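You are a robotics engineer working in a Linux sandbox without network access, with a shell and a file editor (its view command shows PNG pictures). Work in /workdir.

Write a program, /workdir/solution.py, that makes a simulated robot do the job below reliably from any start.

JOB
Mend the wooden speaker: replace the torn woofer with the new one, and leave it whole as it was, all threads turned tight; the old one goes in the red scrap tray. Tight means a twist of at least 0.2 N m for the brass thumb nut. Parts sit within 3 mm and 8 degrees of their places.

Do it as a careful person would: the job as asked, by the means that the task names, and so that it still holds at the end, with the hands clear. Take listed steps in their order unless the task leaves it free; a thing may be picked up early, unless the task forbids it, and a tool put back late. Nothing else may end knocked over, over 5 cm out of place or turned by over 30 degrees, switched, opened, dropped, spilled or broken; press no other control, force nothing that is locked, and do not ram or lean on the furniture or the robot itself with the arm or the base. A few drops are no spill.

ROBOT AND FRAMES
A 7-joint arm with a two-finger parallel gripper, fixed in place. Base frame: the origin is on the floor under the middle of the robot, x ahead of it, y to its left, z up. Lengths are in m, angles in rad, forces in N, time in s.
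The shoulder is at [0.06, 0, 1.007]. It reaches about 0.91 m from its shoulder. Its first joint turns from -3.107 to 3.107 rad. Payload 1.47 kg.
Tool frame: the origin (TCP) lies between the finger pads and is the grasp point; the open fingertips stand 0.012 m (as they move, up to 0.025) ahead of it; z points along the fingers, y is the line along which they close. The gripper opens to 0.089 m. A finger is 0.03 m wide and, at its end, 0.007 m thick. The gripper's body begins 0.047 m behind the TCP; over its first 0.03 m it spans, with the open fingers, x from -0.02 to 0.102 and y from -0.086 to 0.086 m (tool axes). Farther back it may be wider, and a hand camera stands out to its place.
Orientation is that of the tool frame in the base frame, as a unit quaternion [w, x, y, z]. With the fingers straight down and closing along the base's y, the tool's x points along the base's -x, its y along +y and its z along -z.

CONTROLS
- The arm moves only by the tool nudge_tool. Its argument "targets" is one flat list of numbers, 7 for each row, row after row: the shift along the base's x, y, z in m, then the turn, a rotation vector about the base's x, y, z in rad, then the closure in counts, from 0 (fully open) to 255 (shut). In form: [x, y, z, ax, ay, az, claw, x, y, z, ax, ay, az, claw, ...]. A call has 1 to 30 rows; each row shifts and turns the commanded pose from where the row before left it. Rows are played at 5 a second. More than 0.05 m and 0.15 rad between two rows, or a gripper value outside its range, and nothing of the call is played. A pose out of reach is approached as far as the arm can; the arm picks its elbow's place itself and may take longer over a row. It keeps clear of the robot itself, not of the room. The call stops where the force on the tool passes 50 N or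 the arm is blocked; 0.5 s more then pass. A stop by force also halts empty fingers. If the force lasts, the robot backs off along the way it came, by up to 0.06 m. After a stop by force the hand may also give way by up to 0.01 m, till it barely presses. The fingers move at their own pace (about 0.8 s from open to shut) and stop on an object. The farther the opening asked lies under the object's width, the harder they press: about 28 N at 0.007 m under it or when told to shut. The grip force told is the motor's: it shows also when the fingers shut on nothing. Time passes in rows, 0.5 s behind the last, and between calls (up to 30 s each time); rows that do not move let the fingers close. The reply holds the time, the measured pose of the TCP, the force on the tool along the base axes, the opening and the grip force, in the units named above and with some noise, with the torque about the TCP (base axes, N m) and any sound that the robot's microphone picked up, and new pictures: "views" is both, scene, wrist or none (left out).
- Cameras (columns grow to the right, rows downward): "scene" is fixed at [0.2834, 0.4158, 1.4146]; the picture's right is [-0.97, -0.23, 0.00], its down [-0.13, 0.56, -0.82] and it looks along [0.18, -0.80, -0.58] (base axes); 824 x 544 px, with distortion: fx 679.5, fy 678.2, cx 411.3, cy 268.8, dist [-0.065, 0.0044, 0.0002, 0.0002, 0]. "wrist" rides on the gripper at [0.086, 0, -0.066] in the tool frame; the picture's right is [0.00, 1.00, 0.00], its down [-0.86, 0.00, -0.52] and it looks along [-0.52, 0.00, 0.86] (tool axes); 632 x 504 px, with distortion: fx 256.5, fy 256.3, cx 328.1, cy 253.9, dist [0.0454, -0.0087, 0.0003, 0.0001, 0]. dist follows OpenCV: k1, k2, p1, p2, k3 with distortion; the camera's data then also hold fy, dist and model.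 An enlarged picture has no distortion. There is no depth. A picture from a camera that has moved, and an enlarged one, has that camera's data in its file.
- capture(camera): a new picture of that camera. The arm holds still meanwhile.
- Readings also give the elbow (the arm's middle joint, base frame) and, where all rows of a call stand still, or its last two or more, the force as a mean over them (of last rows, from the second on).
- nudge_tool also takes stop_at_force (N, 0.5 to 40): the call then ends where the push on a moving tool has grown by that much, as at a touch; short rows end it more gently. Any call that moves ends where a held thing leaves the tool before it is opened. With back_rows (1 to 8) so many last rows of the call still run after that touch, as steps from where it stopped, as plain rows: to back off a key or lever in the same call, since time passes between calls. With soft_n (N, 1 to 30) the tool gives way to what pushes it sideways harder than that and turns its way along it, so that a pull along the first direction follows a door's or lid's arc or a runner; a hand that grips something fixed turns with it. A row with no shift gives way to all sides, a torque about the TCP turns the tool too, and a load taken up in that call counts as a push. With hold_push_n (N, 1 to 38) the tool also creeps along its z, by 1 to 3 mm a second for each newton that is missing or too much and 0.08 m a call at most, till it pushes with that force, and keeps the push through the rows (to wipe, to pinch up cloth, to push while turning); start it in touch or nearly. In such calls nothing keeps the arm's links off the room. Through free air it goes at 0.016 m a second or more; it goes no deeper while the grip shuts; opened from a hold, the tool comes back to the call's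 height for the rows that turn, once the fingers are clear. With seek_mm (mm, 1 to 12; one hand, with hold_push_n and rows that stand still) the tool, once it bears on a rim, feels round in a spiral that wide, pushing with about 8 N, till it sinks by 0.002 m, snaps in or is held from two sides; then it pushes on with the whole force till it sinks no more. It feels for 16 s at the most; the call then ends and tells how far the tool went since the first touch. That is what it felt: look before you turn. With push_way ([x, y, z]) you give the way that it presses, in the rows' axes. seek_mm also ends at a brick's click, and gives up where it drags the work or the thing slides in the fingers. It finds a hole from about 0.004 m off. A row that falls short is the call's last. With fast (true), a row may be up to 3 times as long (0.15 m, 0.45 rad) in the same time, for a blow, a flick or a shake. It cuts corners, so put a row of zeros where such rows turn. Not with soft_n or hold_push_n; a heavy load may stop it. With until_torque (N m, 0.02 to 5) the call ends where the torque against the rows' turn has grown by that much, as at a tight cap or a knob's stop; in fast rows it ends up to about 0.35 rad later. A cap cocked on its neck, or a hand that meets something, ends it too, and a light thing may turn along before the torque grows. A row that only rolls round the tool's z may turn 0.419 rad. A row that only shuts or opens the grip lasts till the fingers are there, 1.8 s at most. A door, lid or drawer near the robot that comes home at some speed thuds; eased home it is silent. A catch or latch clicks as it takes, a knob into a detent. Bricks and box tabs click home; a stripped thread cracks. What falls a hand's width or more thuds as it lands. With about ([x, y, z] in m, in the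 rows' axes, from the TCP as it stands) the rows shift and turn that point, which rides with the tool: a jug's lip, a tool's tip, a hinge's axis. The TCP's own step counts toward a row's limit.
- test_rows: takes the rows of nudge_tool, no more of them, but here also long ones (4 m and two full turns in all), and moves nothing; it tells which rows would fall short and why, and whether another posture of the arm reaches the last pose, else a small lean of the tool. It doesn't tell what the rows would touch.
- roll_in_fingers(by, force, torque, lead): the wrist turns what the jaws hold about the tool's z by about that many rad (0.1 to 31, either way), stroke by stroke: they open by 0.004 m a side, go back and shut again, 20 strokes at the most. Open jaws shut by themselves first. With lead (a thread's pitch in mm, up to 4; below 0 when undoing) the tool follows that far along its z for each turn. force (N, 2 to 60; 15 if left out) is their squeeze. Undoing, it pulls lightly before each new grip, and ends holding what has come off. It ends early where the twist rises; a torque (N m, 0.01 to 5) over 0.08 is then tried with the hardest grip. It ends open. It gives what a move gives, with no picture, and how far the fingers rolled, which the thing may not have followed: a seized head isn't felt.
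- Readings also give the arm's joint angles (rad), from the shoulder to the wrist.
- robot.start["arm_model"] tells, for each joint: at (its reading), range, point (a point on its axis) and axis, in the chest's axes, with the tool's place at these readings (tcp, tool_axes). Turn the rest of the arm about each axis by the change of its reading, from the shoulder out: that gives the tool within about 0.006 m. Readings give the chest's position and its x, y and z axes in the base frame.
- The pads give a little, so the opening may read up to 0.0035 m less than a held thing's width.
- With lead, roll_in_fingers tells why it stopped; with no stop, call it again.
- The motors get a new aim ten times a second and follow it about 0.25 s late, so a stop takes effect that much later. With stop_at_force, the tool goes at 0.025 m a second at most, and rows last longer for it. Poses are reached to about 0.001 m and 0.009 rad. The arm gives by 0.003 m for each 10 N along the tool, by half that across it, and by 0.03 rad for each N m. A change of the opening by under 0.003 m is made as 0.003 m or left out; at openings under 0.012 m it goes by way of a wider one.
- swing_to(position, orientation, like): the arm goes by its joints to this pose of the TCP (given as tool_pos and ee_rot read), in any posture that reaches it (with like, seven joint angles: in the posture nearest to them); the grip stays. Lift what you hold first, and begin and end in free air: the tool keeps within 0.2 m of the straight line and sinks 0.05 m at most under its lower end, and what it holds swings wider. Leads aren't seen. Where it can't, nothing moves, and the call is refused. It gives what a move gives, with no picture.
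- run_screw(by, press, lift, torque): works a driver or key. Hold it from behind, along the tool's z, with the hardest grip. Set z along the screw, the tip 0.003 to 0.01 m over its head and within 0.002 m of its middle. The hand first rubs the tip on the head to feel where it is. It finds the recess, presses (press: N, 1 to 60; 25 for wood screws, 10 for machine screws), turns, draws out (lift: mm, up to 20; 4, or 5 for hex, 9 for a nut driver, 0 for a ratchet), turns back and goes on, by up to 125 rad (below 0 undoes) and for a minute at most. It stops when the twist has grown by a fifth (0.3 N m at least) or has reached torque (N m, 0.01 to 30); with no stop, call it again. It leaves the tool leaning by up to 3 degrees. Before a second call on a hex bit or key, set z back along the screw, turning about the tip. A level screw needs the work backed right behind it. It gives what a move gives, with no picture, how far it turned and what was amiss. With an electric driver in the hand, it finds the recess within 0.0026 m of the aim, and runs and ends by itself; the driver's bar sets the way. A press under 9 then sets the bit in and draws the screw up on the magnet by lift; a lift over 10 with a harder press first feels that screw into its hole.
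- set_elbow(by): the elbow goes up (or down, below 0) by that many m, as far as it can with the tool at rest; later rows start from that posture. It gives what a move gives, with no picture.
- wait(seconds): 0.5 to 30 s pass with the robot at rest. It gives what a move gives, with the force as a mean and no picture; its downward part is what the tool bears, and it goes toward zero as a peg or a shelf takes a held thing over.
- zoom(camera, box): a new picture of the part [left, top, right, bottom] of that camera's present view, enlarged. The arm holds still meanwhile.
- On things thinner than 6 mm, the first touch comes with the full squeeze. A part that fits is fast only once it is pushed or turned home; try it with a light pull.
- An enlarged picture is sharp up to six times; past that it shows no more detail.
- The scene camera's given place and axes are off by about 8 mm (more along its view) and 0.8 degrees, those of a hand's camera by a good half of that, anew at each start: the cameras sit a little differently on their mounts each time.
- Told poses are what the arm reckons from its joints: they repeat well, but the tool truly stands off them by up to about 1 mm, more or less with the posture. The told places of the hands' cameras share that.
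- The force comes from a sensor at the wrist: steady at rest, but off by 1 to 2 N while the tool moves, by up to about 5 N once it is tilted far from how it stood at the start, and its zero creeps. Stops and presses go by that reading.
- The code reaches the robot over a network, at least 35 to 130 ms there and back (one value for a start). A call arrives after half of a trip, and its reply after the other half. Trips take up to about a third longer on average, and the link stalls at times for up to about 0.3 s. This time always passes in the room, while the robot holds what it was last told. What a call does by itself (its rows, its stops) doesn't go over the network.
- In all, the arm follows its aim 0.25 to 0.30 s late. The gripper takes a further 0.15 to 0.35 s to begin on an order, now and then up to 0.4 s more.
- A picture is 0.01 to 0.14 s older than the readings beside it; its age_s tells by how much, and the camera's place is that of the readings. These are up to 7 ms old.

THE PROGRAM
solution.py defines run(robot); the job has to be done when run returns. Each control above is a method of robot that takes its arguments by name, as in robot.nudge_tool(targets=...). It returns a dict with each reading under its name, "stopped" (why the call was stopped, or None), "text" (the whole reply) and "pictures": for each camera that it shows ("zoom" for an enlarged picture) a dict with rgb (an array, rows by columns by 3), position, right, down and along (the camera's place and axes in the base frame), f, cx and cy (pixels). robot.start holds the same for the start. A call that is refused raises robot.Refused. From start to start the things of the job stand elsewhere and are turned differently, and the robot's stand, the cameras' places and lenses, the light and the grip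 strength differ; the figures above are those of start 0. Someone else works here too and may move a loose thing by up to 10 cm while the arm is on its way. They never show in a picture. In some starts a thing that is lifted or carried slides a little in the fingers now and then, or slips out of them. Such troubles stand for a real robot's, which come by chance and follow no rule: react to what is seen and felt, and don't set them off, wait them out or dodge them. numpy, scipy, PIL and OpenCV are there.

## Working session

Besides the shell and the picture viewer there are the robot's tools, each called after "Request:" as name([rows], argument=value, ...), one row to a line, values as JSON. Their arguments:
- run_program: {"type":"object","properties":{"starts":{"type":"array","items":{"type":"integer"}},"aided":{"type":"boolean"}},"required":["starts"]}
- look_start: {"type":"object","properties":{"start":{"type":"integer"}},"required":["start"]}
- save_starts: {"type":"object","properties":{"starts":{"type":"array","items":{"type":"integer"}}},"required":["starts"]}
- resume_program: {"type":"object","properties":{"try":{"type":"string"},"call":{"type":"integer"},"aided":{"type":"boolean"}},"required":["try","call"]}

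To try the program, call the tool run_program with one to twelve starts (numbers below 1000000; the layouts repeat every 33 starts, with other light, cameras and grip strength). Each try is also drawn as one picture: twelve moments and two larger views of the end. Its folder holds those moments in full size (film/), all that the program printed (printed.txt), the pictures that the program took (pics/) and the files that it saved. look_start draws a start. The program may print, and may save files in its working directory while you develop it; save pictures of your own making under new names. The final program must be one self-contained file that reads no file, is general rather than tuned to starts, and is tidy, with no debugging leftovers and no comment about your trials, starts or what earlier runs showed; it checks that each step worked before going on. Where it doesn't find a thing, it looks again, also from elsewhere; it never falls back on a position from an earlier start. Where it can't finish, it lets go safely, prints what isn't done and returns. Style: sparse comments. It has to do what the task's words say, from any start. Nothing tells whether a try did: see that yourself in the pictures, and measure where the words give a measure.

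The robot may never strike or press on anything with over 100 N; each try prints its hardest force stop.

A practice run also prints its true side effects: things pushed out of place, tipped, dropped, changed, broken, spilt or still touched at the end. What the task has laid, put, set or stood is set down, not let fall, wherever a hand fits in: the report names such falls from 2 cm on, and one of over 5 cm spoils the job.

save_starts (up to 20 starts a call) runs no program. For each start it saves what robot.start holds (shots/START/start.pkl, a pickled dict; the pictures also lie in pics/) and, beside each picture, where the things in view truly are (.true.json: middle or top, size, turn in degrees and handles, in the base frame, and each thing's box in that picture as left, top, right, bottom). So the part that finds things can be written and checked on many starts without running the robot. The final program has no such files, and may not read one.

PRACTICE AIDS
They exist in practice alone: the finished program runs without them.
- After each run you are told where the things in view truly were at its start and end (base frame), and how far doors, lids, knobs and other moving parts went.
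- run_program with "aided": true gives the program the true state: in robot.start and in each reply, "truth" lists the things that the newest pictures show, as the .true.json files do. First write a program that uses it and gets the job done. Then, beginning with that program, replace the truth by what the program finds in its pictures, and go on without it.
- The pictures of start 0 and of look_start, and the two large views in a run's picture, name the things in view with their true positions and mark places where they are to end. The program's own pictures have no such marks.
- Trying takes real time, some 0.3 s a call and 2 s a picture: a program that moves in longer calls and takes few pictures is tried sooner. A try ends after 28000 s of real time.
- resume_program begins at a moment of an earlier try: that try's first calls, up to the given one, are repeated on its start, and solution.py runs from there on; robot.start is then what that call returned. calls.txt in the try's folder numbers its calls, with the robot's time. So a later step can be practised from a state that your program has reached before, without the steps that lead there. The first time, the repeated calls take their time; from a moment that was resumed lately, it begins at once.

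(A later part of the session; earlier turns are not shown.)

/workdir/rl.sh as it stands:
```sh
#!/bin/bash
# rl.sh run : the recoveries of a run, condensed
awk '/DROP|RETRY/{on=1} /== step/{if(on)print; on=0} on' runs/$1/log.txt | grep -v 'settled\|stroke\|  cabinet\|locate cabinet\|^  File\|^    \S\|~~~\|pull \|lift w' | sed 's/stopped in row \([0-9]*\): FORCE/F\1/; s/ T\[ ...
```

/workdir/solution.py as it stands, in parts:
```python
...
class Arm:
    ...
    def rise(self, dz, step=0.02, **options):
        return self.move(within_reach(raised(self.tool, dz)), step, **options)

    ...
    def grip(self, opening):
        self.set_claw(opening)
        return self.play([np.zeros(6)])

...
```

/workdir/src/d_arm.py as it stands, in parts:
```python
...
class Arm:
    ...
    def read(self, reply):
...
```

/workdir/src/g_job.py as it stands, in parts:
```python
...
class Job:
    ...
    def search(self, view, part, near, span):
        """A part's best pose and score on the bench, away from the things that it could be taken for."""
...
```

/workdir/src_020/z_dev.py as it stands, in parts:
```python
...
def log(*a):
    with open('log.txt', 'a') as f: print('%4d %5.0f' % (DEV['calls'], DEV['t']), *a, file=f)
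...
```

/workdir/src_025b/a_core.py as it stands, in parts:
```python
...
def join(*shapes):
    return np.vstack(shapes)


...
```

View /workdir/runs/028_start45/film.png

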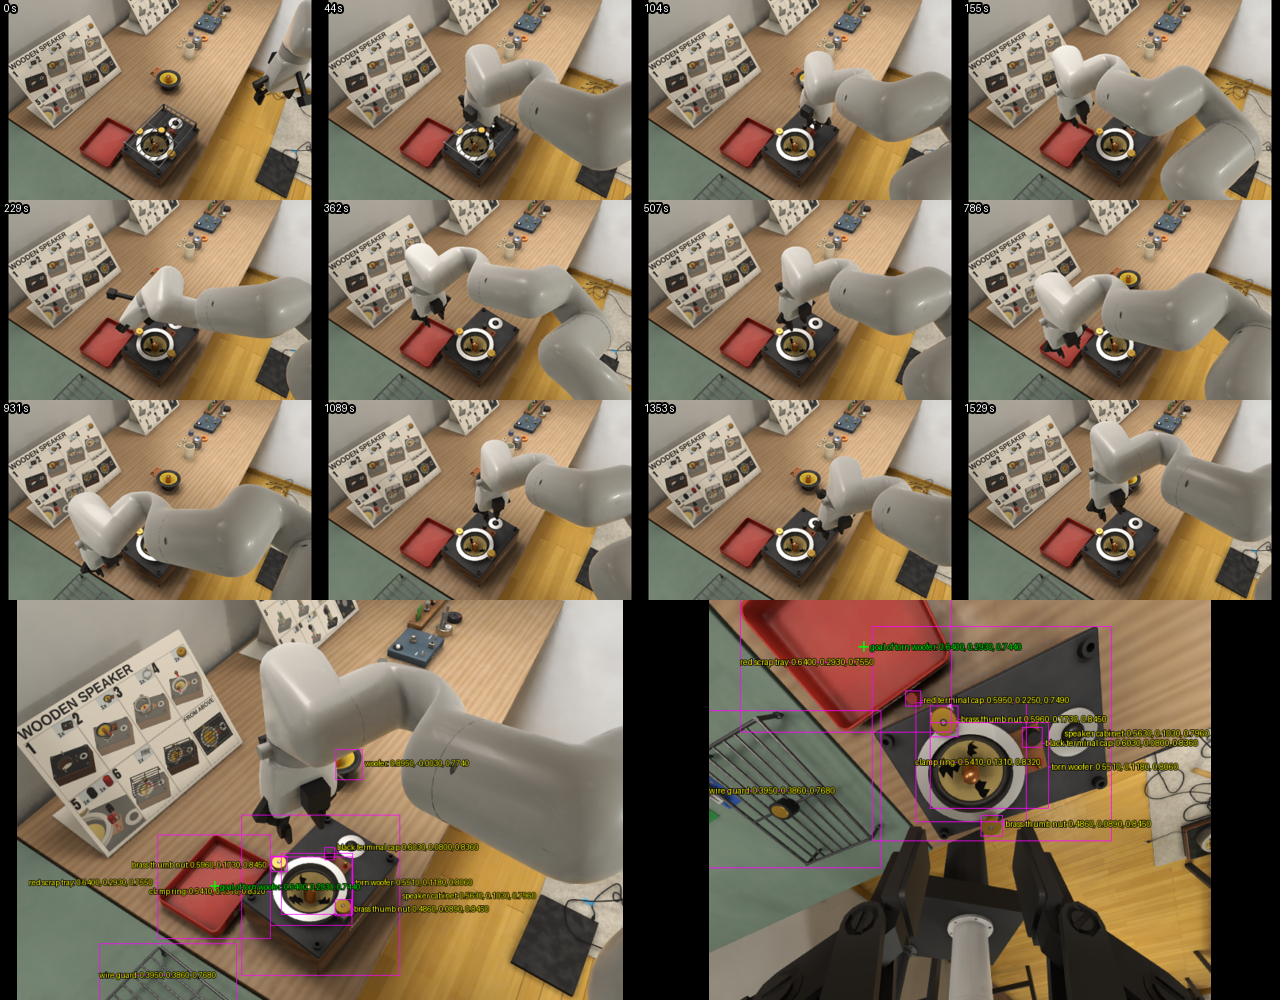

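```bash
cd /workdir && cat > t32.py <<'E'
import glob,re
n=0
for f in sorted(glob.glob('runs/02[24578]_*/log.txt')):
    L=open(f).read().split('\n'); n+=1; step=''; out=[]
    for i,l in enumerate(L):
        if '== step' in l: step=l.split('== step ')[1]
        if 'RETRY' in l and ('left the tool' in l or 'slipped' in l or 'did not come along' in l) and 'DROP' not in L[i-1]:
            ex=[m for m in L[i:i+60] if 'examine' in m or 'sought' in m]
            k=next((j for j,m in enumerate(ex) if 'sought' in m),len(ex))
            last=ex[k-1] if k else ''
            row=re.search(r'row (\d+)',l)
            out.append('   %s | row %s | looks %d | %s'%(step,row and row.group(1),k,last[last.find('('):last.find('(')+24]+last[-9:]))
    if out: print(f.split('/')[1]); print('\n'.join(out))
print(n)
E
python t32.py
```

```text
022_start38
   5 take_off thumb nut | row 3 | looks 24 | (0.4797 0.2554 0.7403 y-.3 tilt 0
024_start71
   8 put_on new woofer | row 11 | looks 2 | (0.1194 0.6203 0.7401 y-.1 tilt 0
   16 put_on black cap | row 10 | looks 3 | (0.8289 0.1632 0.7480 y-9 tilt 90
024_start75
   4 take_off thumb nut | row 5 | looks 2 | (0.4991 0.2440 0.7405 y-.9 tilt 0
   5 take_off thumb nut | row 13 | looks 26 | alse 0.0 
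025_start75
   9 put_on clamp ring | row 5 | looks 2 | (0.1774 0.4536 0.7407 y4.6 tilt 0
   17 put_on wire guard | row 5 | looks 2 | (0.3910 0.3795 0.7399 y3.4 tilt 0
025_start89
   11 put_on thumb nut | row 5 | looks 2 | (0.1621 0.6205 0.7403 y-.2 tilt 0
   16 put_on black cap | row 10 | looks 7 | (-0.0328 0.5856 0.7477 y0 tilt 90
   16 put_on black cap | row 10 | looks 3 | (0.0900 0.8154 0.7485 y51 tilt 90
027_start77
   8 put_on new woofer | row 2 | looks 2 | (0.1386 0.5879 0.7396 y-.1 tilt 0
   11 put_on thumb nut | row 6 | looks 2 | (0.4757 0.3499 0.7404 y5.9 tilt 0
027_start93
   4 take_off thumb nut | row 17 | looks 2 | (0.7116 0.1188 0.7408 y-.1 tilt 0
   8 put_on new woofer | row 5 | looks 2 | (0.1666 0.4248 0.7400 y2.3 tilt 0
028_start48
   8 put_on new woofer | row 2 | looks 2 | (0.1723 0.4757 0.7406 y-.8 tilt 0
48
```

```bash
cd /workdir && W=165 ./rl.sh 028_start48 | grep -v '  try\| try \[' | head -75 | cut -c1-165
```

```text
 83 157 DROP black cap 15 29 [65.45 23.36 89.68]
 83 157 RETRY the hand was stopped on its way w0.0000 F[ 0. -0.1 0.2] j7 0.20 
 97 174 examine black cap [65.05 23.27 75.3 ] (0.6124 0.2269 0.7731 y-50.2 t63.2) 0.45 0.14 te [ 218.92 -187.64 -29.6 ] tilt 90
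 128 225 examine black cap [81.5 5. 74.9] (0.8308 0.0265 0.7470 y46.4 t89.9) 0.0 0.54 te [ 1.3 -0.51 1.02] tilt 90
 137 241 examine black cap [82.44 3.28 74.7 ] (0.8310 0.0266 0.7472 y44.2 t89.8) -0.0 0.56 te [ 1.12 -0.6 0.8 ] tilt 90
 137 241 sought 0.72
 137 241 odd grip (0.8224 0.0351 0.7716 y-44.5 t19.0) lean -1.24 left 0.94 w 0.0160 cost 47.8 [21.71]
 141 257 RETRY the fingers met something over the black cap w0.0279 F[-0.5 -0.1 -0.1] j7 0.89 
 154 273 examine black cap [82.46 3.29 74.9 ] (0.8305 0.0262 0.7464 y129.2 t86.8) -0.06 0.49 te [ 1.61 -0.26 2.19] tilt 90
 164 290 examine black cap [82.41 3.26 74.59] (0.8309 0.0265 0.7465 y45.5 t89.6) -0.01 0.53 te [ 1.22 -0.55 1.58] tilt 90
 164 290 sought 0.45
 164 290 odd grip (0.8222 0.0351 0.7708 y-44.5 t19.2) lean -1.24 left 0.94 w 0.0160 cost 52.7 [22.64]
 168 306 RETRY the fingers met something over the black cap w0.0279 F[-0.4 0. 0. ] j7 0.87 
 181 322 examine black cap [82.45 3.28 74.9 ] (0.8309 0.0265 0.7466 y45.6 t89.9) 0.0 0.57 te [ 1.2 -0.45 1.39] tilt 90
 191 340 examine black cap [82.45 3.27 74.66] (0.8306 0.0269 0.7470 y-136.5 t88.8) -0.02 0.54 te [ 1.5 -0.93 1.21] tilt 90
 210 374 sought 0.54
 210 374 odd grip (0.8181 0.0478 0.7691 y-31.7 t45.1) lean -0.84 left 0.54 w 0.0160 cost 33.9 [15.12]
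 215 386 RETRY the fingers met something over the black cap w0.0284 F[-0.6 -0.3 0.2] j7 1.23 
 227 403 examine black cap [82.42 3.32 74.9 ] (0.8308 0.0271 0.7476 y46.0 t89.5) 0.01 0.52 te [ 1.39 -1.08 0.32] tilt 90
 236 419 examine black cap [82.43 3.34 74.77] (0.8305 0.0264 0.7480 y-139.7 t86.6) -0.06 0.48 te [ 1.5 -0.49 0.59] tilt 90
 265 466 examine black cap [82.5 3.5 74.9] (0.8309 0.0265 0.7474 y45.8 t89.8) -0.0 0.51 te [ 1.24 -0.55 0.58] tilt 90
 274 483 examine black cap [82.45 3.29 74.74] (0.8308 0.0269 0.7466 y-134.1 t89.9) 0.0 0.58 te [ 1.34 -0.9 1.38] tilt 90
 274 483 sought 0.49
 274 483 odd grip (0.8203 0.0304 0.7640 y45.7 t15.5) lean 3.14 left 2.00 w 0.0200 cost 24.9 [8.62]
 282 506 grasp black cap [1.45 -0.64 -3.47 mm | -0.2 -0.1 0.2 deg] 0.27 w0.0191 F[-5.2 0.3 14. ] j7 -0.82 
 283 508 aside black cap (0.1250 0.6100 0.7400 y130.0 t0.0) (0.1224 0.6096 0.7694 y130.0 t0.0) -0.8
 289 533 lower 3.5 [-0.05 0.28 0.25] w0.0187 F[-0.3 -0.3 0.5] j7 -0.58 F6
 300 547 examine black cap [12.5 61. 74.9] (0.1290 0.6168 0.7485 y129.6 t89.6) 0.01 0.55 te [ 0.77 0.55 -0.56] tilt 90
 309 564 examine black cap [12.2 61.11 74.86] (0.1289 0.6170 0.7485 y129.3 t90.0) -0.0 0.58 te [ 0.85 0.37 -0.5 ] tilt 90
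 309 564 sought 0.58
 309 564 odd grip (0.1253 0.6141 0.7758 y-140.7 t23.7) lean 1.16 left 0.01 w 0.0160 cost 1.8 [0.]
 318 588 grasp black cap [0.45 -0.75 0.32 mm | 0.2 0.1 -0.3 deg] 0.41 w0.0156 F[-0.2 -0.5 0.3] j7 -1.61 
 319 591 aside black cap (0.0900 0.5800 0.7400 y20.0 t0.0) (0.0648 0.5708 0.7639 y20.0 t65.9) 1.21
 325 612 lower 3.5 [ 0.2 0.48 -0.7 ] w0.0156 F[-0.2 -0.4 0.9] j7 2.50 F7 J[ 2.14 0.83 -0.27 1.79 -1.19 1.08 2.5 ]
 336 628 examine black cap [ 9. 58. 74.9] (0.0828 0.5712 0.7479 y91.8 t89.3) 0.01 0.61 te [1.15 0.51 0.01] tilt 90
 345 645 examine black cap [ 7.38 57.06 74.8 ] (0.0831 0.5709 0.7482 y93.7 t90.0) 0.0 0.61 te [ 0.86 0.76 -0.19] tilt 90
 345 645 sought 0.61
 345 645 odd grip (0.0786 0.5706 0.7755 y-176.3 t23.6) lean 1.16 left 0.01 w 0.0160 cost 1.8 [0.]
 353 667 grasp black cap [-0.02 -0.19 -0.03 mm | 0.0 -0.1 -0.3 deg] 0.41 w0.0156 F[-0.5 -0.4 0.1] j7 -1.04 
 354 670 aside black cap (0.0900 0.5800 0.7400 y20.0 t0.0) (0.0643 0.5706 0.7639 y20.0 t65.9) 1.21
 360 691 lower 3.5 [-0.42 0.06 -0.7 ] w0.0156 F[-0.2 -0.3 0.8] j7 2.50 F7 J[ 2.14 0.82 -0.26 1.8 -1.2 1.07 2.5 ]
 371 707 examine black cap [ 9. 58. 74.9] (0.0763 0.5654 0.7473 y83.6 t88.1) 0.03 0.54 te [0.8 0.49 0.33] tilt 90
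 380 723 examine black cap [ 6.81 56.91 74.76] (0.0767 0.5658 0.7485 y-113.9 t89.9) 0.0 0.62 te [ 0.46 0.18 -0.5 ] tilt 90
 380 723 sought 0.62
 380 723 odd grip (0.0726 0.5676 0.7758 y156.1 t23.5) lean 1.16 left 0.01 w 0.0160 cost 1.8 [0.]
 387 743 grasp black cap [-0.34 0.13 0.54 mm | 0.2 -0.1 -0.1 deg] 0.41 w0.0156 F[-0.3 -0.4 0.2] j7 -0.74 
 388 746 aside black cap (0.0900 0.5800 0.7400 y20.0 t0.0) (0.0647 0.5708 0.7639 y20.0 t65.9) 1.21
 394 766 lower 3.5 [ 0.01 0.51 -0.6 ] w0.0156 F[-0.3 -0.6 0.8] j7 2.52 F7 J[ 2.15 0.82 -0.27 1.8 -1.2 1.06 2.52]
 405 781 examine black cap [ 9. 58. 74.9] (0.0669 0.5789 0.7482 y136.5 t89.9) 0.0 0.72 te [ 1.01 1.32 -0.25] tilt 90
 414 798 examine black cap [ 6.07 57.24 74.82] (0.0672 0.5790 0.7485 y137.0 t89.9) 0.0 0.65 te [ 0.65 1.29 -0.53] tilt 90
 414 798 sought 0.65
 414 798 odd grip (0.0641 0.5757 0.7758 y-133.0 t23.5) lean 1.16 left 0.01 w 0.0160 cost 1.8 [0.]
 421 821 grasp black cap [0.20 -0.01 -0.31 mm | -0.2 0.0 0.3 deg] 0.41 w0.0152 F[-0.1 -0.4 0.2] j7 -1.56 
 422 824 aside black cap (0.0850 0.5900 0.7400 y20.0 t0.0) (0.0592 0.5806 0.7639 y20.0 t65.9) 1.22
 428 846 lower 3.5 [ 0.24 0.1 -0.7 ] w0.0152 F[-0.4 -0.6 0.8] j7 2.49 F7 J[ 2.16 0.85 -0.29 1.76 -1.16 1.06 2.49]
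 439 862 examine black cap [ 8.5 59. 74.9] (0.0781 0.5858 0.7483 y-66.3 t89.8) -0.0 0.62 te [ 0.97 0.44 -0.27] tilt 90
 448 878 examine black cap [ 6.99 58.2 74.83] (0.0781 0.5861 0.7474 y114.8 t89.7) 0.01 0.63 te [0.93 0.19 0.57] tilt 90
 448 878 sought 0.63
 448 878 odd grip (0.0741 0.5842 0.7747 y-154.9 t23.3) lean 1.16 left 0.01 w 0.0160 cost 1.8 [0.]
 454 899 grasp black cap [0.21 -0.33 -0.00 mm | 0.1 -0.1 0.1 deg] 0.41 w0.0156 F[-0.2 -0.8 0.9] j7 -1.29 
 455 902 aside black cap (0.0850 0.5900 0.7400 y20.0 t0.0) (0.0594 0.5807 0.7639 y20.0 t65.9) 1.22
 461 923 lower 3.5 [ 0.08 -0.4 -0.5 ] w0.0156 F[-0.3 -0.9 1.1] j7 2.48 F7 J[ 2.17 0.85 -0.31 1.76 -1.15 1.06 2.48]
 463 926 RETRY the black cap does not stay upright w0.0284 F[-0.2 -0.4 0.3] j7 2.44 J[ 2.18 0.78 -0.31 1.79 -1.15 1.07 2.44]
 476 952 examine black cap [ 8.5 59. 74.9] (0.0811 0.5877 0.7397 y16.0 t0.6) 1.0 0.73 te [ 0.87 1.22 -0.69] tilt 0
 485 968 examine black cap [ 8.11 58.78 74.87] (0.0812 0.5880 0.7401 y-136.7 t0.7) 1.0 0.73 te [ 0.9 0.9 -1.08] tilt 0
 485 968 sought 0.73
 485 968 odd grip (0.0760 0.5910 0.7738 y150.0 t2.4) lean -0.04 left 0.00 w 0.0160 cost 1.1 [0.]
 493 989 grasp black cap [0.04 0.39 -0.74 mm | 0.3 -0.2 -0.0 deg] 0.04 w0.0161 F[-0.1 -0.4 0.1] j7 -0.87 
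 494 992 aside black cap (0.1150 0.6000 0.7400 y110.0 t0.0) (0.1116 0.6051 0.7745 y125.0 t2.6) -0.7
 497 999 hold black cap [-0.52 -0.16 -0.46 mm | -0.1 0.7 0.0 deg] 0.69 0.43 te [ 0.24 0.11 -0.1 ] tilt 0
 499 1004 lower 3.5 [-0.39 -0.06 -0.1 ] w0.0161 F[-0.1 -0.3 0.8] j7 -0.55 F6
 504 1011 locate black cap (0.1148 0.5996 0.7394 y0.0 t0.0) 0.58 [-0.35 0.33 -0.57 mm | -0.0 0.0 -110.0 deg] te [ 0.19 0.44 -0.43] tilt 0
 505 1011 == step 4 take_off nut
 552 1125 DROP nut 6 29 [66.89 14.54 89.28]
 552 1125 RETRY the hand was stopped on its way w0.0000 F[ 0.2 -0.6 0.2] j7 1.36 
```

```bash
cd /workdir && W=165 ./rl.sh 028_start40 | grep -A22 'DROP red' | tail -40| cut -c1-165; echo; grep -B32 -A6 'does not go into' runs/028_start51/log.txt | grep -v settled | cut -c1-150
```

```text
 641 1286 DROP red cap 12 29 [69.44 33.99 89.7 ]
 641 1286 RETRY the hand was stopped on its way w0.0000 F[-0.9 0.5 0.4] j7 0.01 
 655 1305 examine red cap [69.28 33.91 74.9 ] (0.6824 0.3691 0.7399 y-127.8 t1.4) 1.0 0.66 te [-0.55 0.74 -0.88] tilt 0
 664 1323 examine red cap [68.25 36.92 74.89] (0.6826 0.3689 0.7402 y171.8 t0.7) 1.0 0.7 te [-0.6 0.97 -1.22] tilt 0
 664 1323 sought 0.7
 664 1323 odd grip (0.6811 0.3672 0.7771 y49.3 t14.8) lean 0.26 left 0.00 w 0.0160 cost 1.4 [0.]
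 668 1341 RETRY the fingers met something over the red cap w0.0280 F[-1. 0.2 0.5] j7 -0.38 
 680 1357 examine red cap [68.26 36.89 74.9 ] (0.6826 0.3693 0.7404 y25.3 t0.8) 1.0 0.7 te [-0.68 0.62 -1.43] tilt 0
 689 1374 examine red cap [68.27 36.94 74.94] (0.6829 0.3691 0.7407 y140.0 t0.6) 1.0 0.68 te [-0.87 0.75 -1.7 ] tilt 0
 689 1374 sought 0.6
 689 1374 odd grip (0.6836 0.3698 0.7744 y37.9 t9.1) lean 0.16 left 0.00 w 0.0160 cost 4.2 [0.]
 693 1390 grasp red cap [-0.12 -0.47 -0.55 mm | -0.3 0.0 -0.1 deg] 0.16 w0.0160 F[-1.3 0. 0.3] j7 -0.13 
 694 1394 aside red cap (0.7450 -0.0700 0.7400 y0.0 t0.0) (0.7457 -0.0705 0.7749 y-44.9 t9.1) 0.68
 697 1406 hold red cap [-0.17 0.08 -0.25 mm | 0.5 0.5 0.0 deg] 0.68 0.45 te [ 0.22 0.05 -0.65] tilt 0
 699 1412 lower 3.5 [ 0.53 -0.33 0.2 ] w0.0160 F[-1. 0.1 0.7] j7 0.64 F7
 708 1424 locate red cap (0.7453 -0.0704 0.7399 y0.0 t0.0) 0.7 [0.27 -0.41 -0.06 mm | 0.0 0.0 0.0 deg] te [ 0.73 0.41 -0.94] tilt 0
 712 1432 last look red cap [0.33 0.19 -0.00 mm | 0.0 0.0 0.0 deg] 0.52 te [ 0.35 0.51 -1. ] tilt 0
 714 1437 grasp red cap [0.06 0.02 -0.90 mm | -0.1 0.0 -0.3 deg] 0.0 w0.0160 F[-0.8 0.1 0.2] j7 0.58 
 720 1446 hold red cap [-0.72 -0.06 -0.77 mm | -0.0 0.6 0.0 deg] 0.69 0.35 te [0.03 0.16 0.39] tilt 0
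 726 1452 lower 4 [0.09 0.03 1.6 ] w0.0160 F[-0.4 0.7 0.4] j7 0.68 F6
 727 1455 ! nudge_tool stopped in row 11: the force on the tool changed by as much as was asked; the commanded pose now lies on the row's line, as far along as the t
 727 1455 lower 22 [-0.11 -0.17 0.3 ] w0.0160 F[-0.7 0.8 0.8] j7 0.68 heard: snap | F11
 730 1458 inspect red cap [-0.16 -0.17 -0.24 mm | 0.0 0.0 0.0 deg] 0.66 0.3 te [0.46 0.84 0.24] tilt 0

 437   845 pull False [0.25 0.13 -3.60 mm | 0.1 0.0 0.1 deg] w0.0256 F[-4.5  1.4 -2.5] T[0.06 0.09 0.  ] j7 0.03 
 438   846 lift w0.0256 F[-0.1 -0.2 -1. ] T[ 0.02 -0.02  0.  ] j7 0.03 
 442   850 hold thumb nut [1.32 0.11 -4.45 mm | 0.0 -0.1 0.0 deg] 0.8 -0.04 true-est [ 0.02  0.15 -0.38] yaw -140.3 tilt 0
 445   852 hold thumb nut [-0.02 0.00 -0.00 mm | 0.0 0.1 -0.0 deg] 0.81 0.81 true-est [0.27 0.82 0.63] yaw -140.3 tilt 1
 449   856 lower 4 [ 0.62 -0.19  8.77] w0.0256 F[-0.4 -0.4  0.2] T[-0.01  0.    0.  ] j7 0.41 stopped in row 3: FORCE
 452   858 hold thumb nut [-0.10 0.01 0.03 mm | 0.0 0.5 -0.0 deg] 0.8 0.75 true-est [-0.86 -0.18  0.2 ] yaw -140.3 tilt 1
 454   861 lower 4 [ 0.12 -0.29  8.37] w0.0256 F[-0.5  0.   0.1] T[-0.02  0.    0.  ] j7 0.42 stopped in row 3: FORCE
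 457   863 hold thumb nut [-0.05 0.01 0.10 mm | 0.0 0.7 -0.0 deg] 0.8 0.7 true-est [-0.46  0.33 -0.07] yaw -140.3 tilt 1
 461   867 lower 4 [-0.02  0.12  8.57] w0.0256 F[-0.4 -0.4  0.4] T[0.02 0.01 0.01] j7 0.42 stopped in row 3: FORCE
 464   869 hold thumb nut [-0.05 0.02 0.13 mm | 0.0 0.8 -0.0 deg] 0.8 0.67 true-est [-0.27  0.55  0.09] yaw -140.3 tilt 1
 469   874 lower 4 [-0.39 -0.69  8.47] w0.0256 F[-0.5 -0.2  0. ] T[ 0.01 -0.03  0.  ] j7 0.42 stopped in row 3: FORCE
 472   876 hold thumb nut [-0.12 0.01 0.08 mm | 0.0 0.9 -0.0 deg] 0.8 0.64 true-est [-0.55  0.62 -0.56] yaw -140.5 tilt 1
 475   880 lower 4 [-0.35  0.5   7.17] w0.0256 F[-0.7 -0.2 -0.9] T[-0.02  0.01  0.  ] j7 0.42 stopped in row 3: FORCE
 478   882 hold thumb nut [-0.19 0.01 0.03 mm | -0.0 1.0 0.0 deg] 0.79 0.61 true-est [0.01 0.31 0.19] yaw -140.5 tilt 1
 481   885 lower 4 [ 0.49 -0.34  8.57] w0.0256 F[ 0.  -0.3  0.2] T[0.06 0.   0.  ] j7 0.41 stopped in row 3: FORCE
 484   887 hold thumb nut [-0.14 0.02 0.11 mm | 0.0 1.1 -0.0 deg] 0.79 0.59 true-est [ 0.09  0.41 -0.68] yaw -140.5 tilt 1
 489   892 lower 4 [0.86 0.27 8.57] w0.0256 F[-0.6 -0.1  0. ] T[ 0.   -0.04  0.01] j7 0.41 stopped in row 3: FORCE
 490   893 RETRY the thumb nut does not go into its place w0.0256 F[-0.2 -0.1 -0.9] T[ 0.   -0.01  0.  ] j7 0.41 
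 491   895 aside thumb nut (0.7400 0.1150 0.7400 y70.0 t0.0) (0.7396 0.1139 0.7725 y70.1 t0.1) -1.06
 494   903 hold thumb nut [-0.16 0.01 0.12 mm | -0.0 1.4 0.0 deg] 0.8 0.52 true-est [ 0.38 -0.02 -0.09] yaw -140.2 tilt 2
 496   909 lower 3.5 [ 0.26 -0.07  0.17] w0.0256 F[ 0.2 -0.2  0.3] T[0.02 0.04 0.01] j7 -0.94 stopped in row 7: FORCE
 501   916 locate cabinet (0.7280 -0.0247 0.7389 y-18.0 t0.0) 0.73 [-1.29 0.53 -1.08 mm | -0.0 0.0 0.5 deg] true-est [0.05 0.68 0.58] yaw 1.0 tilt 0
 501   916    cabinet [-1.26 0.92 0.03 mm | -0.0 -0.0 0.6 deg]
 505   919 locate cabinet (0.7281 -0.0249 0.7390 y-17.9 t0.0) 0.74 [0.22 -0.53 -0.95 mm | -0.0 0.0 -0.0 deg] true-est [-0.14  0.9   0.45] yaw 0.9 tilt
```

```bash
cd /workdir && sed -n '/== step 11/,/pull False/p' runs/028_start51/log.txt | grep -v settled | cut -c1-170 | tail -32; sed -n 316,330p runs/028_start48/calls.txt | cut -c1-200
```

```text
 723  1364 hold red cap [-0.25 0.04 -0.59 mm | -0.0 0.6 0.0 deg] 0.57 0.23 true-est [0.23 0.03 0.18] yaw 5.8 tilt 0
 725  1366 lower 4 [-0.67 -0.23 10.4 ] w0.0158 F[-1.4  0.3  0.4] T[-0.05 -0.01  0.01] j7 0.22 stopped in row 3: FORCE
 728  1368 hold red cap [-0.21 0.04 -0.55 mm | -0.0 0.6 0.0 deg] 0.55 0.26 true-est [ 0.3  -0.38  0.23] yaw 5.8 tilt 0
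 733  1374 lower 4 [-0.32 -0.72  1.  ] w0.0158 F[-1.1 -0.3  0.7] T[-0.1  -0.03  0.01] j7 0.22 stopped in row 7: FORCE
 734  1377    ! nudge_tool stopped in row 13: the force on the tool changed by as much as was asked; the commanded pose now lies on the row's line, as far along as the to
 734  1377 lower 22 [-0.82 -1.12 -0.1 ] w0.0158 F[-2.  -0.1  2.7] T[-0.08 -0.01 -0.01] j7 0.22 heard: snap | stopped in row 13: FORCE
 737  1380 inspect red cap [-0.17 -0.04 0.14 mm | -0.0 0.0 0.0 deg] 0.56 0.2 true-est [-0.62  0.59 -0.14] yaw 5.6 tilt 0
 737  1380 == step 16 put_on black cap
 740  1383 locate cabinet (0.7284 -0.0249 0.7390 y-17.9 t0.0) 0.72 [0.18 -0.09 -1.05 mm | -0.0 0.0 -0.2 deg] true-est [-0.38  0.85  0.55] yaw -0.1 tilt 0
 740  1383    cabinet [0.11 0.14 -0.09 mm | -0.0 -0.0 -0.2 deg]
 744  1390 locate black cap (0.4950 0.5346 0.7396 y0.0 t0.0) 0.48 [-0.36 -0.09 -0.37 mm | 0.0 0.0 -80.0 deg] true-est [-0.02  0.37 -0.63] yaw 81.0 tilt 0
 750  1398 last look black cap [0.47 0.41 -0.00 mm | -0.0 0.0 0.0 deg] 0.6 true-est [-0.23 -0.22 -1.  ] yaw 51.0 tilt 0
 756  1405 grasp black cap [0.24 0.49 -0.40 mm | 0.3 0.2 0.3 deg] 0.1 w0.0155 F[-0.4  0.6  0.4] T[-0.11 -0.04  0.  ] j7 0.50 
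 757  1407 lift w0.0155 F[-0.3  0.3 -0.1] T[-0.05 -0.03  0.01] j7 0.49 
 766  1422 hold black cap [-0.75 0.06 -1.12 mm | -0.0 0.8 0.0 deg] 0.58 0.31 true-est [0.61 0.28 0.34] yaw 50.4 tilt 0
 772  1430 lower 4 [-0.05  0.19  1.7 ] w0.0155 F[-0.1  0.1  0.7] T[-0.02  0.02  0.02] j7 0.29 stopped in row 5: FORCE
 773  1433    ! nudge_tool stopped in row 13: the force on the tool changed by as much as was asked; the commanded pose now lies on the row's line, as far along as the to
 773  1433 lower 22 [-0.25 -0.01  0.5 ] w0.0155 F[-1.3  0.3  2.4] T[-0.04 -0.01  0.04] j7 0.29 heard: snap | stopped in row 13: FORCE
 776  1435 inspect black cap [-0.89 -0.05 -1.29 mm | 0.0 0.0 0.0 deg] 0.56 1.6 true-est [0.14 0.07 1.29] yaw 49.6 tilt 0
 776  1435 == step 17 put_on wire guard
 779  1439 locate cabinet (0.7280 -0.0249 0.7390 y-17.8 t0.0) 0.71 [-0.15 -0.20 -0.98 mm | -0.0 0.0 -0.2 deg] true-est [-0.03  0.86  0.48] yaw -0.2 tilt 0
 779  1439    cabinet [-0.18 0.06 0.01 mm | -0.0 -0.0 -0.1 deg]
 783  1443 locate wire guard (0.5111 0.1647 0.7398 y139.9 t0.0) 0.68 [-0.29 0.11 -0.22 mm | 0.0 -0.0 179.9 deg] true-est [-0.11  0.28 -0.28] yaw -179.9 tilt 0
 787  1448 last look wire guard [0.01 0.22 0.03 mm | 0.0 0.0 -0.0 deg] 0.66 true-est [-0.27  0.13 -0.53] yaw 0.2 tilt 0
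 789  1453 grasp wire guard [-0.27 -0.07 0.10 mm | 0.3 0.0 -0.0 deg] 0.0 w0.0295 F[-0.8 -0.2  1.6] T[-0.2   0.18 -0.04] j7 1.06 
 790  1455 lift w0.0295 F[-0.5  0.  -1.7] T[ 0.   -0.04  0.01] j7 1.06 
 795  1464 hold wire guard [-0.23 0.06 -0.21 mm | 0.1 0.2 0.1 deg] 0.57 0.54 true-est [-0.18  0.39  0.21] yaw 0.3 tilt 0
 801  1470 lower 4 [-0.12  0.08  1.19] w0.0295 F[-0.2 -0.1  0.2] T[-0.05  0.02  0.  ] j7 0.26 stopped in row 7: FORCE
 802  1474    ! nudge_tool stopped in row 17: the force on the tool changed by as much as was asked; the commanded pose now lies on the row's line, as far along as the to
 802  1474 lower 30 [ 0.48 -0.42 -0.81] w0.0295 F[-1.4  0.1  0.4] T[-0.03 -0.07 -0.01] j7 0.27 heard: snap | stopped in row 17: FORCE
 805  1477 inspect wire guard [-0.48 -0.03 -0.10 mm | 0.3 0.1 -0.0 deg] 0.59 0.8 true-est [0.24 0.76 0.6 ] yaw -0.3 tilt 0
 805  1477 == end
316 585.6 s nudge_tool
317 586.5 s nudge_tool
318 587.8 s nudge_tool
319 590.6 s nudge_tool
320 597.8 s nudge_tool
321 601.4 s nudge_tool
322 602.4 s set_elbow
323 607.2 s nudge_tool
324 610.2 s nudge_tool
325 612.3 s nudge_tool
326 613.6 s nudge_tool
327 615.0 s nudge_tool
328 620.4 s nudge_tool
329 621.5 s wait
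330 621.6 s zoom
```

```bash
cd /workdir && awk '/== step 4 /{on=0} /== step 10 /{on=1} /pull False/{if(on)exit} on' runs/028_start51/log.txt | grep -v settled | cut -c1-190 | tail -22
cp solution.py /tmp/dev_drop.py
cat > x_flip.py <<'E'
def run(robot):
    arm = Arm(robot); arm.claw = 255
    def show(tag):
        r = robot.capture(camera='wrist')
        print(tag, np.round(arm.tool[:3, 3], 4), round(arm.opening, 4), [(x['centre'], x['tilt'], x['yaw']) for x in r['truth'] if x['name'] == 'black terminal cap'])
    show('over')
    arm.rise(-0.035, 0.003, stop_at_force=3.5); show('near')
    arm.rise(-0.012, 0.0015, stop_at_force=3.5); show('down')
    arm.grip(0.028); show('open')
    arm.rise(0.004); show('up4')
    arm.rise(0.026, 0.01); show('up30')
E
(cat src/[a-d]_*.py | grep -v '#dbg$'; cat x_flip.py) > solution.py
```

```text
 381   742 RETRY the hand was stopped on its way w0.0000 F[-0.1 -0.5 -0.2] T[ 0.06  0.   -0.01] j7 0.45 
 386   748 locate cabinet (0.7291 -0.0256 0.7390 y-18.6 t0.0) 0.74 [0.12 -0.01 -0.97 mm | -0.0 0.0 -0.1 deg] true-est [-0.12  0.64  0.47] yaw 0.6 tilt 0
 386   748    cabinet [0.03 0.32 -0.02 mm | -0.0 -0.0 -0.1 deg]
 395   758 examine thumb nut [71.68  5.08 86.28] (0.7165 0.0515 0.8443 y-60.2 t1.1) 1.0 0.6 true-est [-0.48  0.66 -0.29] yaw 78.2 tilt 0
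 404   775 examine thumb nut [71.65  5.13 85.4 ] (0.7162 0.0512 0.8440 y-135.4 t1.6) 1.0 0.58 true-est [-0.38  0.75 -0.02] yaw 153.4 tilt 0
 404   775 sought 0.65
 407   784 locate cabinet (0.7290 -0.0257 0.7391 y-18.5 t0.0) 0.72 [0.04 -0.10 -0.94 mm | -0.0 0.0 -0.1 deg] true-est [-0.    0.7   0.44] yaw 0.5 tilt 0
 407   784    cabinet [0.01 0.08 -0.12 mm | -0.0 -0.0 0.0 deg]
 410   786 last look thumb nut [-0.35 0.13 -0.01 mm | 0.0 -0.0 0.0 deg] 0.61 true-est [-0.44  0.5  -0.02] yaw 36.5 tilt 0
 412   790 grasp thumb nut [0.06 -0.06 0.42 mm | 0.0 -0.0 -0.1 deg] 0.0 w0.0256 F[-0.2 -0.3 -0.1] T[-0.01  0.    0.01] j7 0.46 
 413   792    stroke 7 [716.4  51.1 872.8] w0.0256 F[ 0.3  0.3 -0.2] T[ 0.   -0.01 -0.12] j7 -2.25 
 416   800    stroke 8 [716.2  51.9 873.3] w0.0259 F[ 0.4  2.4 -0.3] T[-0.02 -0.03 -0.08] j7 -0.70 
 417   802 pull True [-0.00 -0.00 -0.00 mm | 0.0 -0.0 -0.0 deg] w0.0259 F[-0.1  2.6 -0.1] T[-0.04 -0.09 -0.07] j7 -0.70 stopped in row 5: FORCE
 419   804    stroke 5 [715.9  51.5 873.8] w0.0259 F[ 0.9  2.1 -0.3] T[ 0.07 -0.04 -0.16] j7 -2.65 
 422   814    stroke 12 [716.7  51.  874.7] w0.0256 F[ 3.3  1.5 -0.3] T[ 0.   -0.04 -0.11] j7 -2.26 
 425   820    stroke 6 [716.1  52.2 874.8] w0.0252 F[-0.2  2.8  0.2] T[ 0.02  0.01 -0.2 ] j7 0.06 
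 426   821    stroke 1 [715.8  53.  875. ] w0.0256 F[ 0.   3.1 -0.1] T[ 0.07 -0.05 -0.1 ] j7 -0.34 
 427   823 pull True [-0.20 0.35 -0.00 mm | 0.0 -0.1 0.2 deg] w0.0256 F[ 0.2  2.2 -0.2] T[ 0.07 -0.01 -0.01] j7 -0.34 stopped in row 5: FORCE
 429   825    stroke 6 [713.4  51.9 874.8] w0.0252 F[-7.5  1.8  2. ] T[0.05 0.14 0.  ] j7 -2.67 
 432   834    stroke 12 [715.8  50.8 875.9] w0.0259 F[-2.2  0.8  0.8] T[ 0.01  0.06 -0.01] j7 -2.30 
 435   842    stroke 5 [713.6  52.2 876.5] w0.0256 F[-7.9  0.4  1.9] T[ 0.03  0.17 -0.01] j7 0.42 
 436   842    stroke 1 [713.7  51.7 876.5] w0.0256 F[-7.2  0.9  2.1] T[0.02 0.2  0.01] j7 0.03 
```

Request:
resume_program(try="028_start48", call=323, aided=true)

```text
start 48: the program ran to its end; ended at 617 s after 11 calls; force stops 0; side effects: none; picture: runs/029_start48/film.png
truly, at the start (base frame, m): speaker cabinet middle [0.66, -0.021, 0.796], turned -38.0 degrees; woofer middle [0.842, 0.152, 0.774], turned -138.0 degrees; clamp ring middle [0.631, 0.001, 0.832], turned -38.0 degrees; brass thumb nut middle [0.589, -0.053, 0.845], turned -38.0 degrees; brass thumb nut middle [0.674, 0.056, 0.845], turned -38.0 degrees; red terminal cap middle [0.682, -0.061, 0.836], turned -38.0 degrees; black terminal cap middle [0.704, -0.033, 0.836], turned -38.0 degrees; wire guard middle [0.66, -0.021, 0.852], turned -38.0 degrees; torn woofer middle [0.644, -0.009, 0.806], turned -38.0 degrees; scrap tray top [0.64, 0.294, 0.744], turned -45.0 degrees
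truly, at the end (base frame, m): speaker cabinet middle [0.66, -0.021, 0.796], turned -38.0 degrees; woofer middle [0.842, 0.151, 0.774], turned -138.0 degrees; clamp ring middle [0.631, 0.001, 0.832], turned -38.0 degrees; brass thumb nut middle [0.589, -0.053, 0.845], turned -38.0 degrees; brass thumb nut middle [0.674, 0.056, 0.845], turned -38.0 degrees; red terminal cap middle [0.686, 0.13, 0.749], turned 50.0 degrees; black terminal cap middle [0.067, 0.573, 0.748], turned -80.0 degrees; wire guard middle [0.391, 0.38, 0.768], turned 40.0 degrees; torn woofer middle [0.644, -0.009, 0.806], turned -38.0 degrees; scrap tray top [0.64, 0.294, 0.744], turned -45.0 degrees; green channel board middle [0.334, 0.585, 0.756], turned -45.0 degrees; blue channel board middle [0.38, 0.54, 0.756], turned -45.0 degrees; yellow fader cap middle [0.399, 0.655, 0.746], turned -45.0 degrees; needle meter middle [0.449, 0.619, 0.751], turned -45.0 degrees
over [0.0651 0.5707 0.8038] 0.0156 [([0.091, 0.581, 0.809], 0, -82.0)]
near [0.0653 0.5709 0.7697] 0.0156 [([0.092, 0.581, 0.775], 0, -82.0)]
down [0.0649 0.5711 0.7632] 0.0156 [([0.091, 0.581, 0.769], 0, -82.0)]
open [0.0649 0.5711 0.7632] 0.0275 [([0.067, 0.573, 0.748], 90, -80.0)]
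up4 [0.065  0.5707 0.7664] 0.0275 [([0.067, 0.573, 0.748], 90, -80.0)]
up30 [0.065  0.5701 0.793 ] 0.0275 [([0.067, 0.573, 0.748], 90, -80.0)]
```

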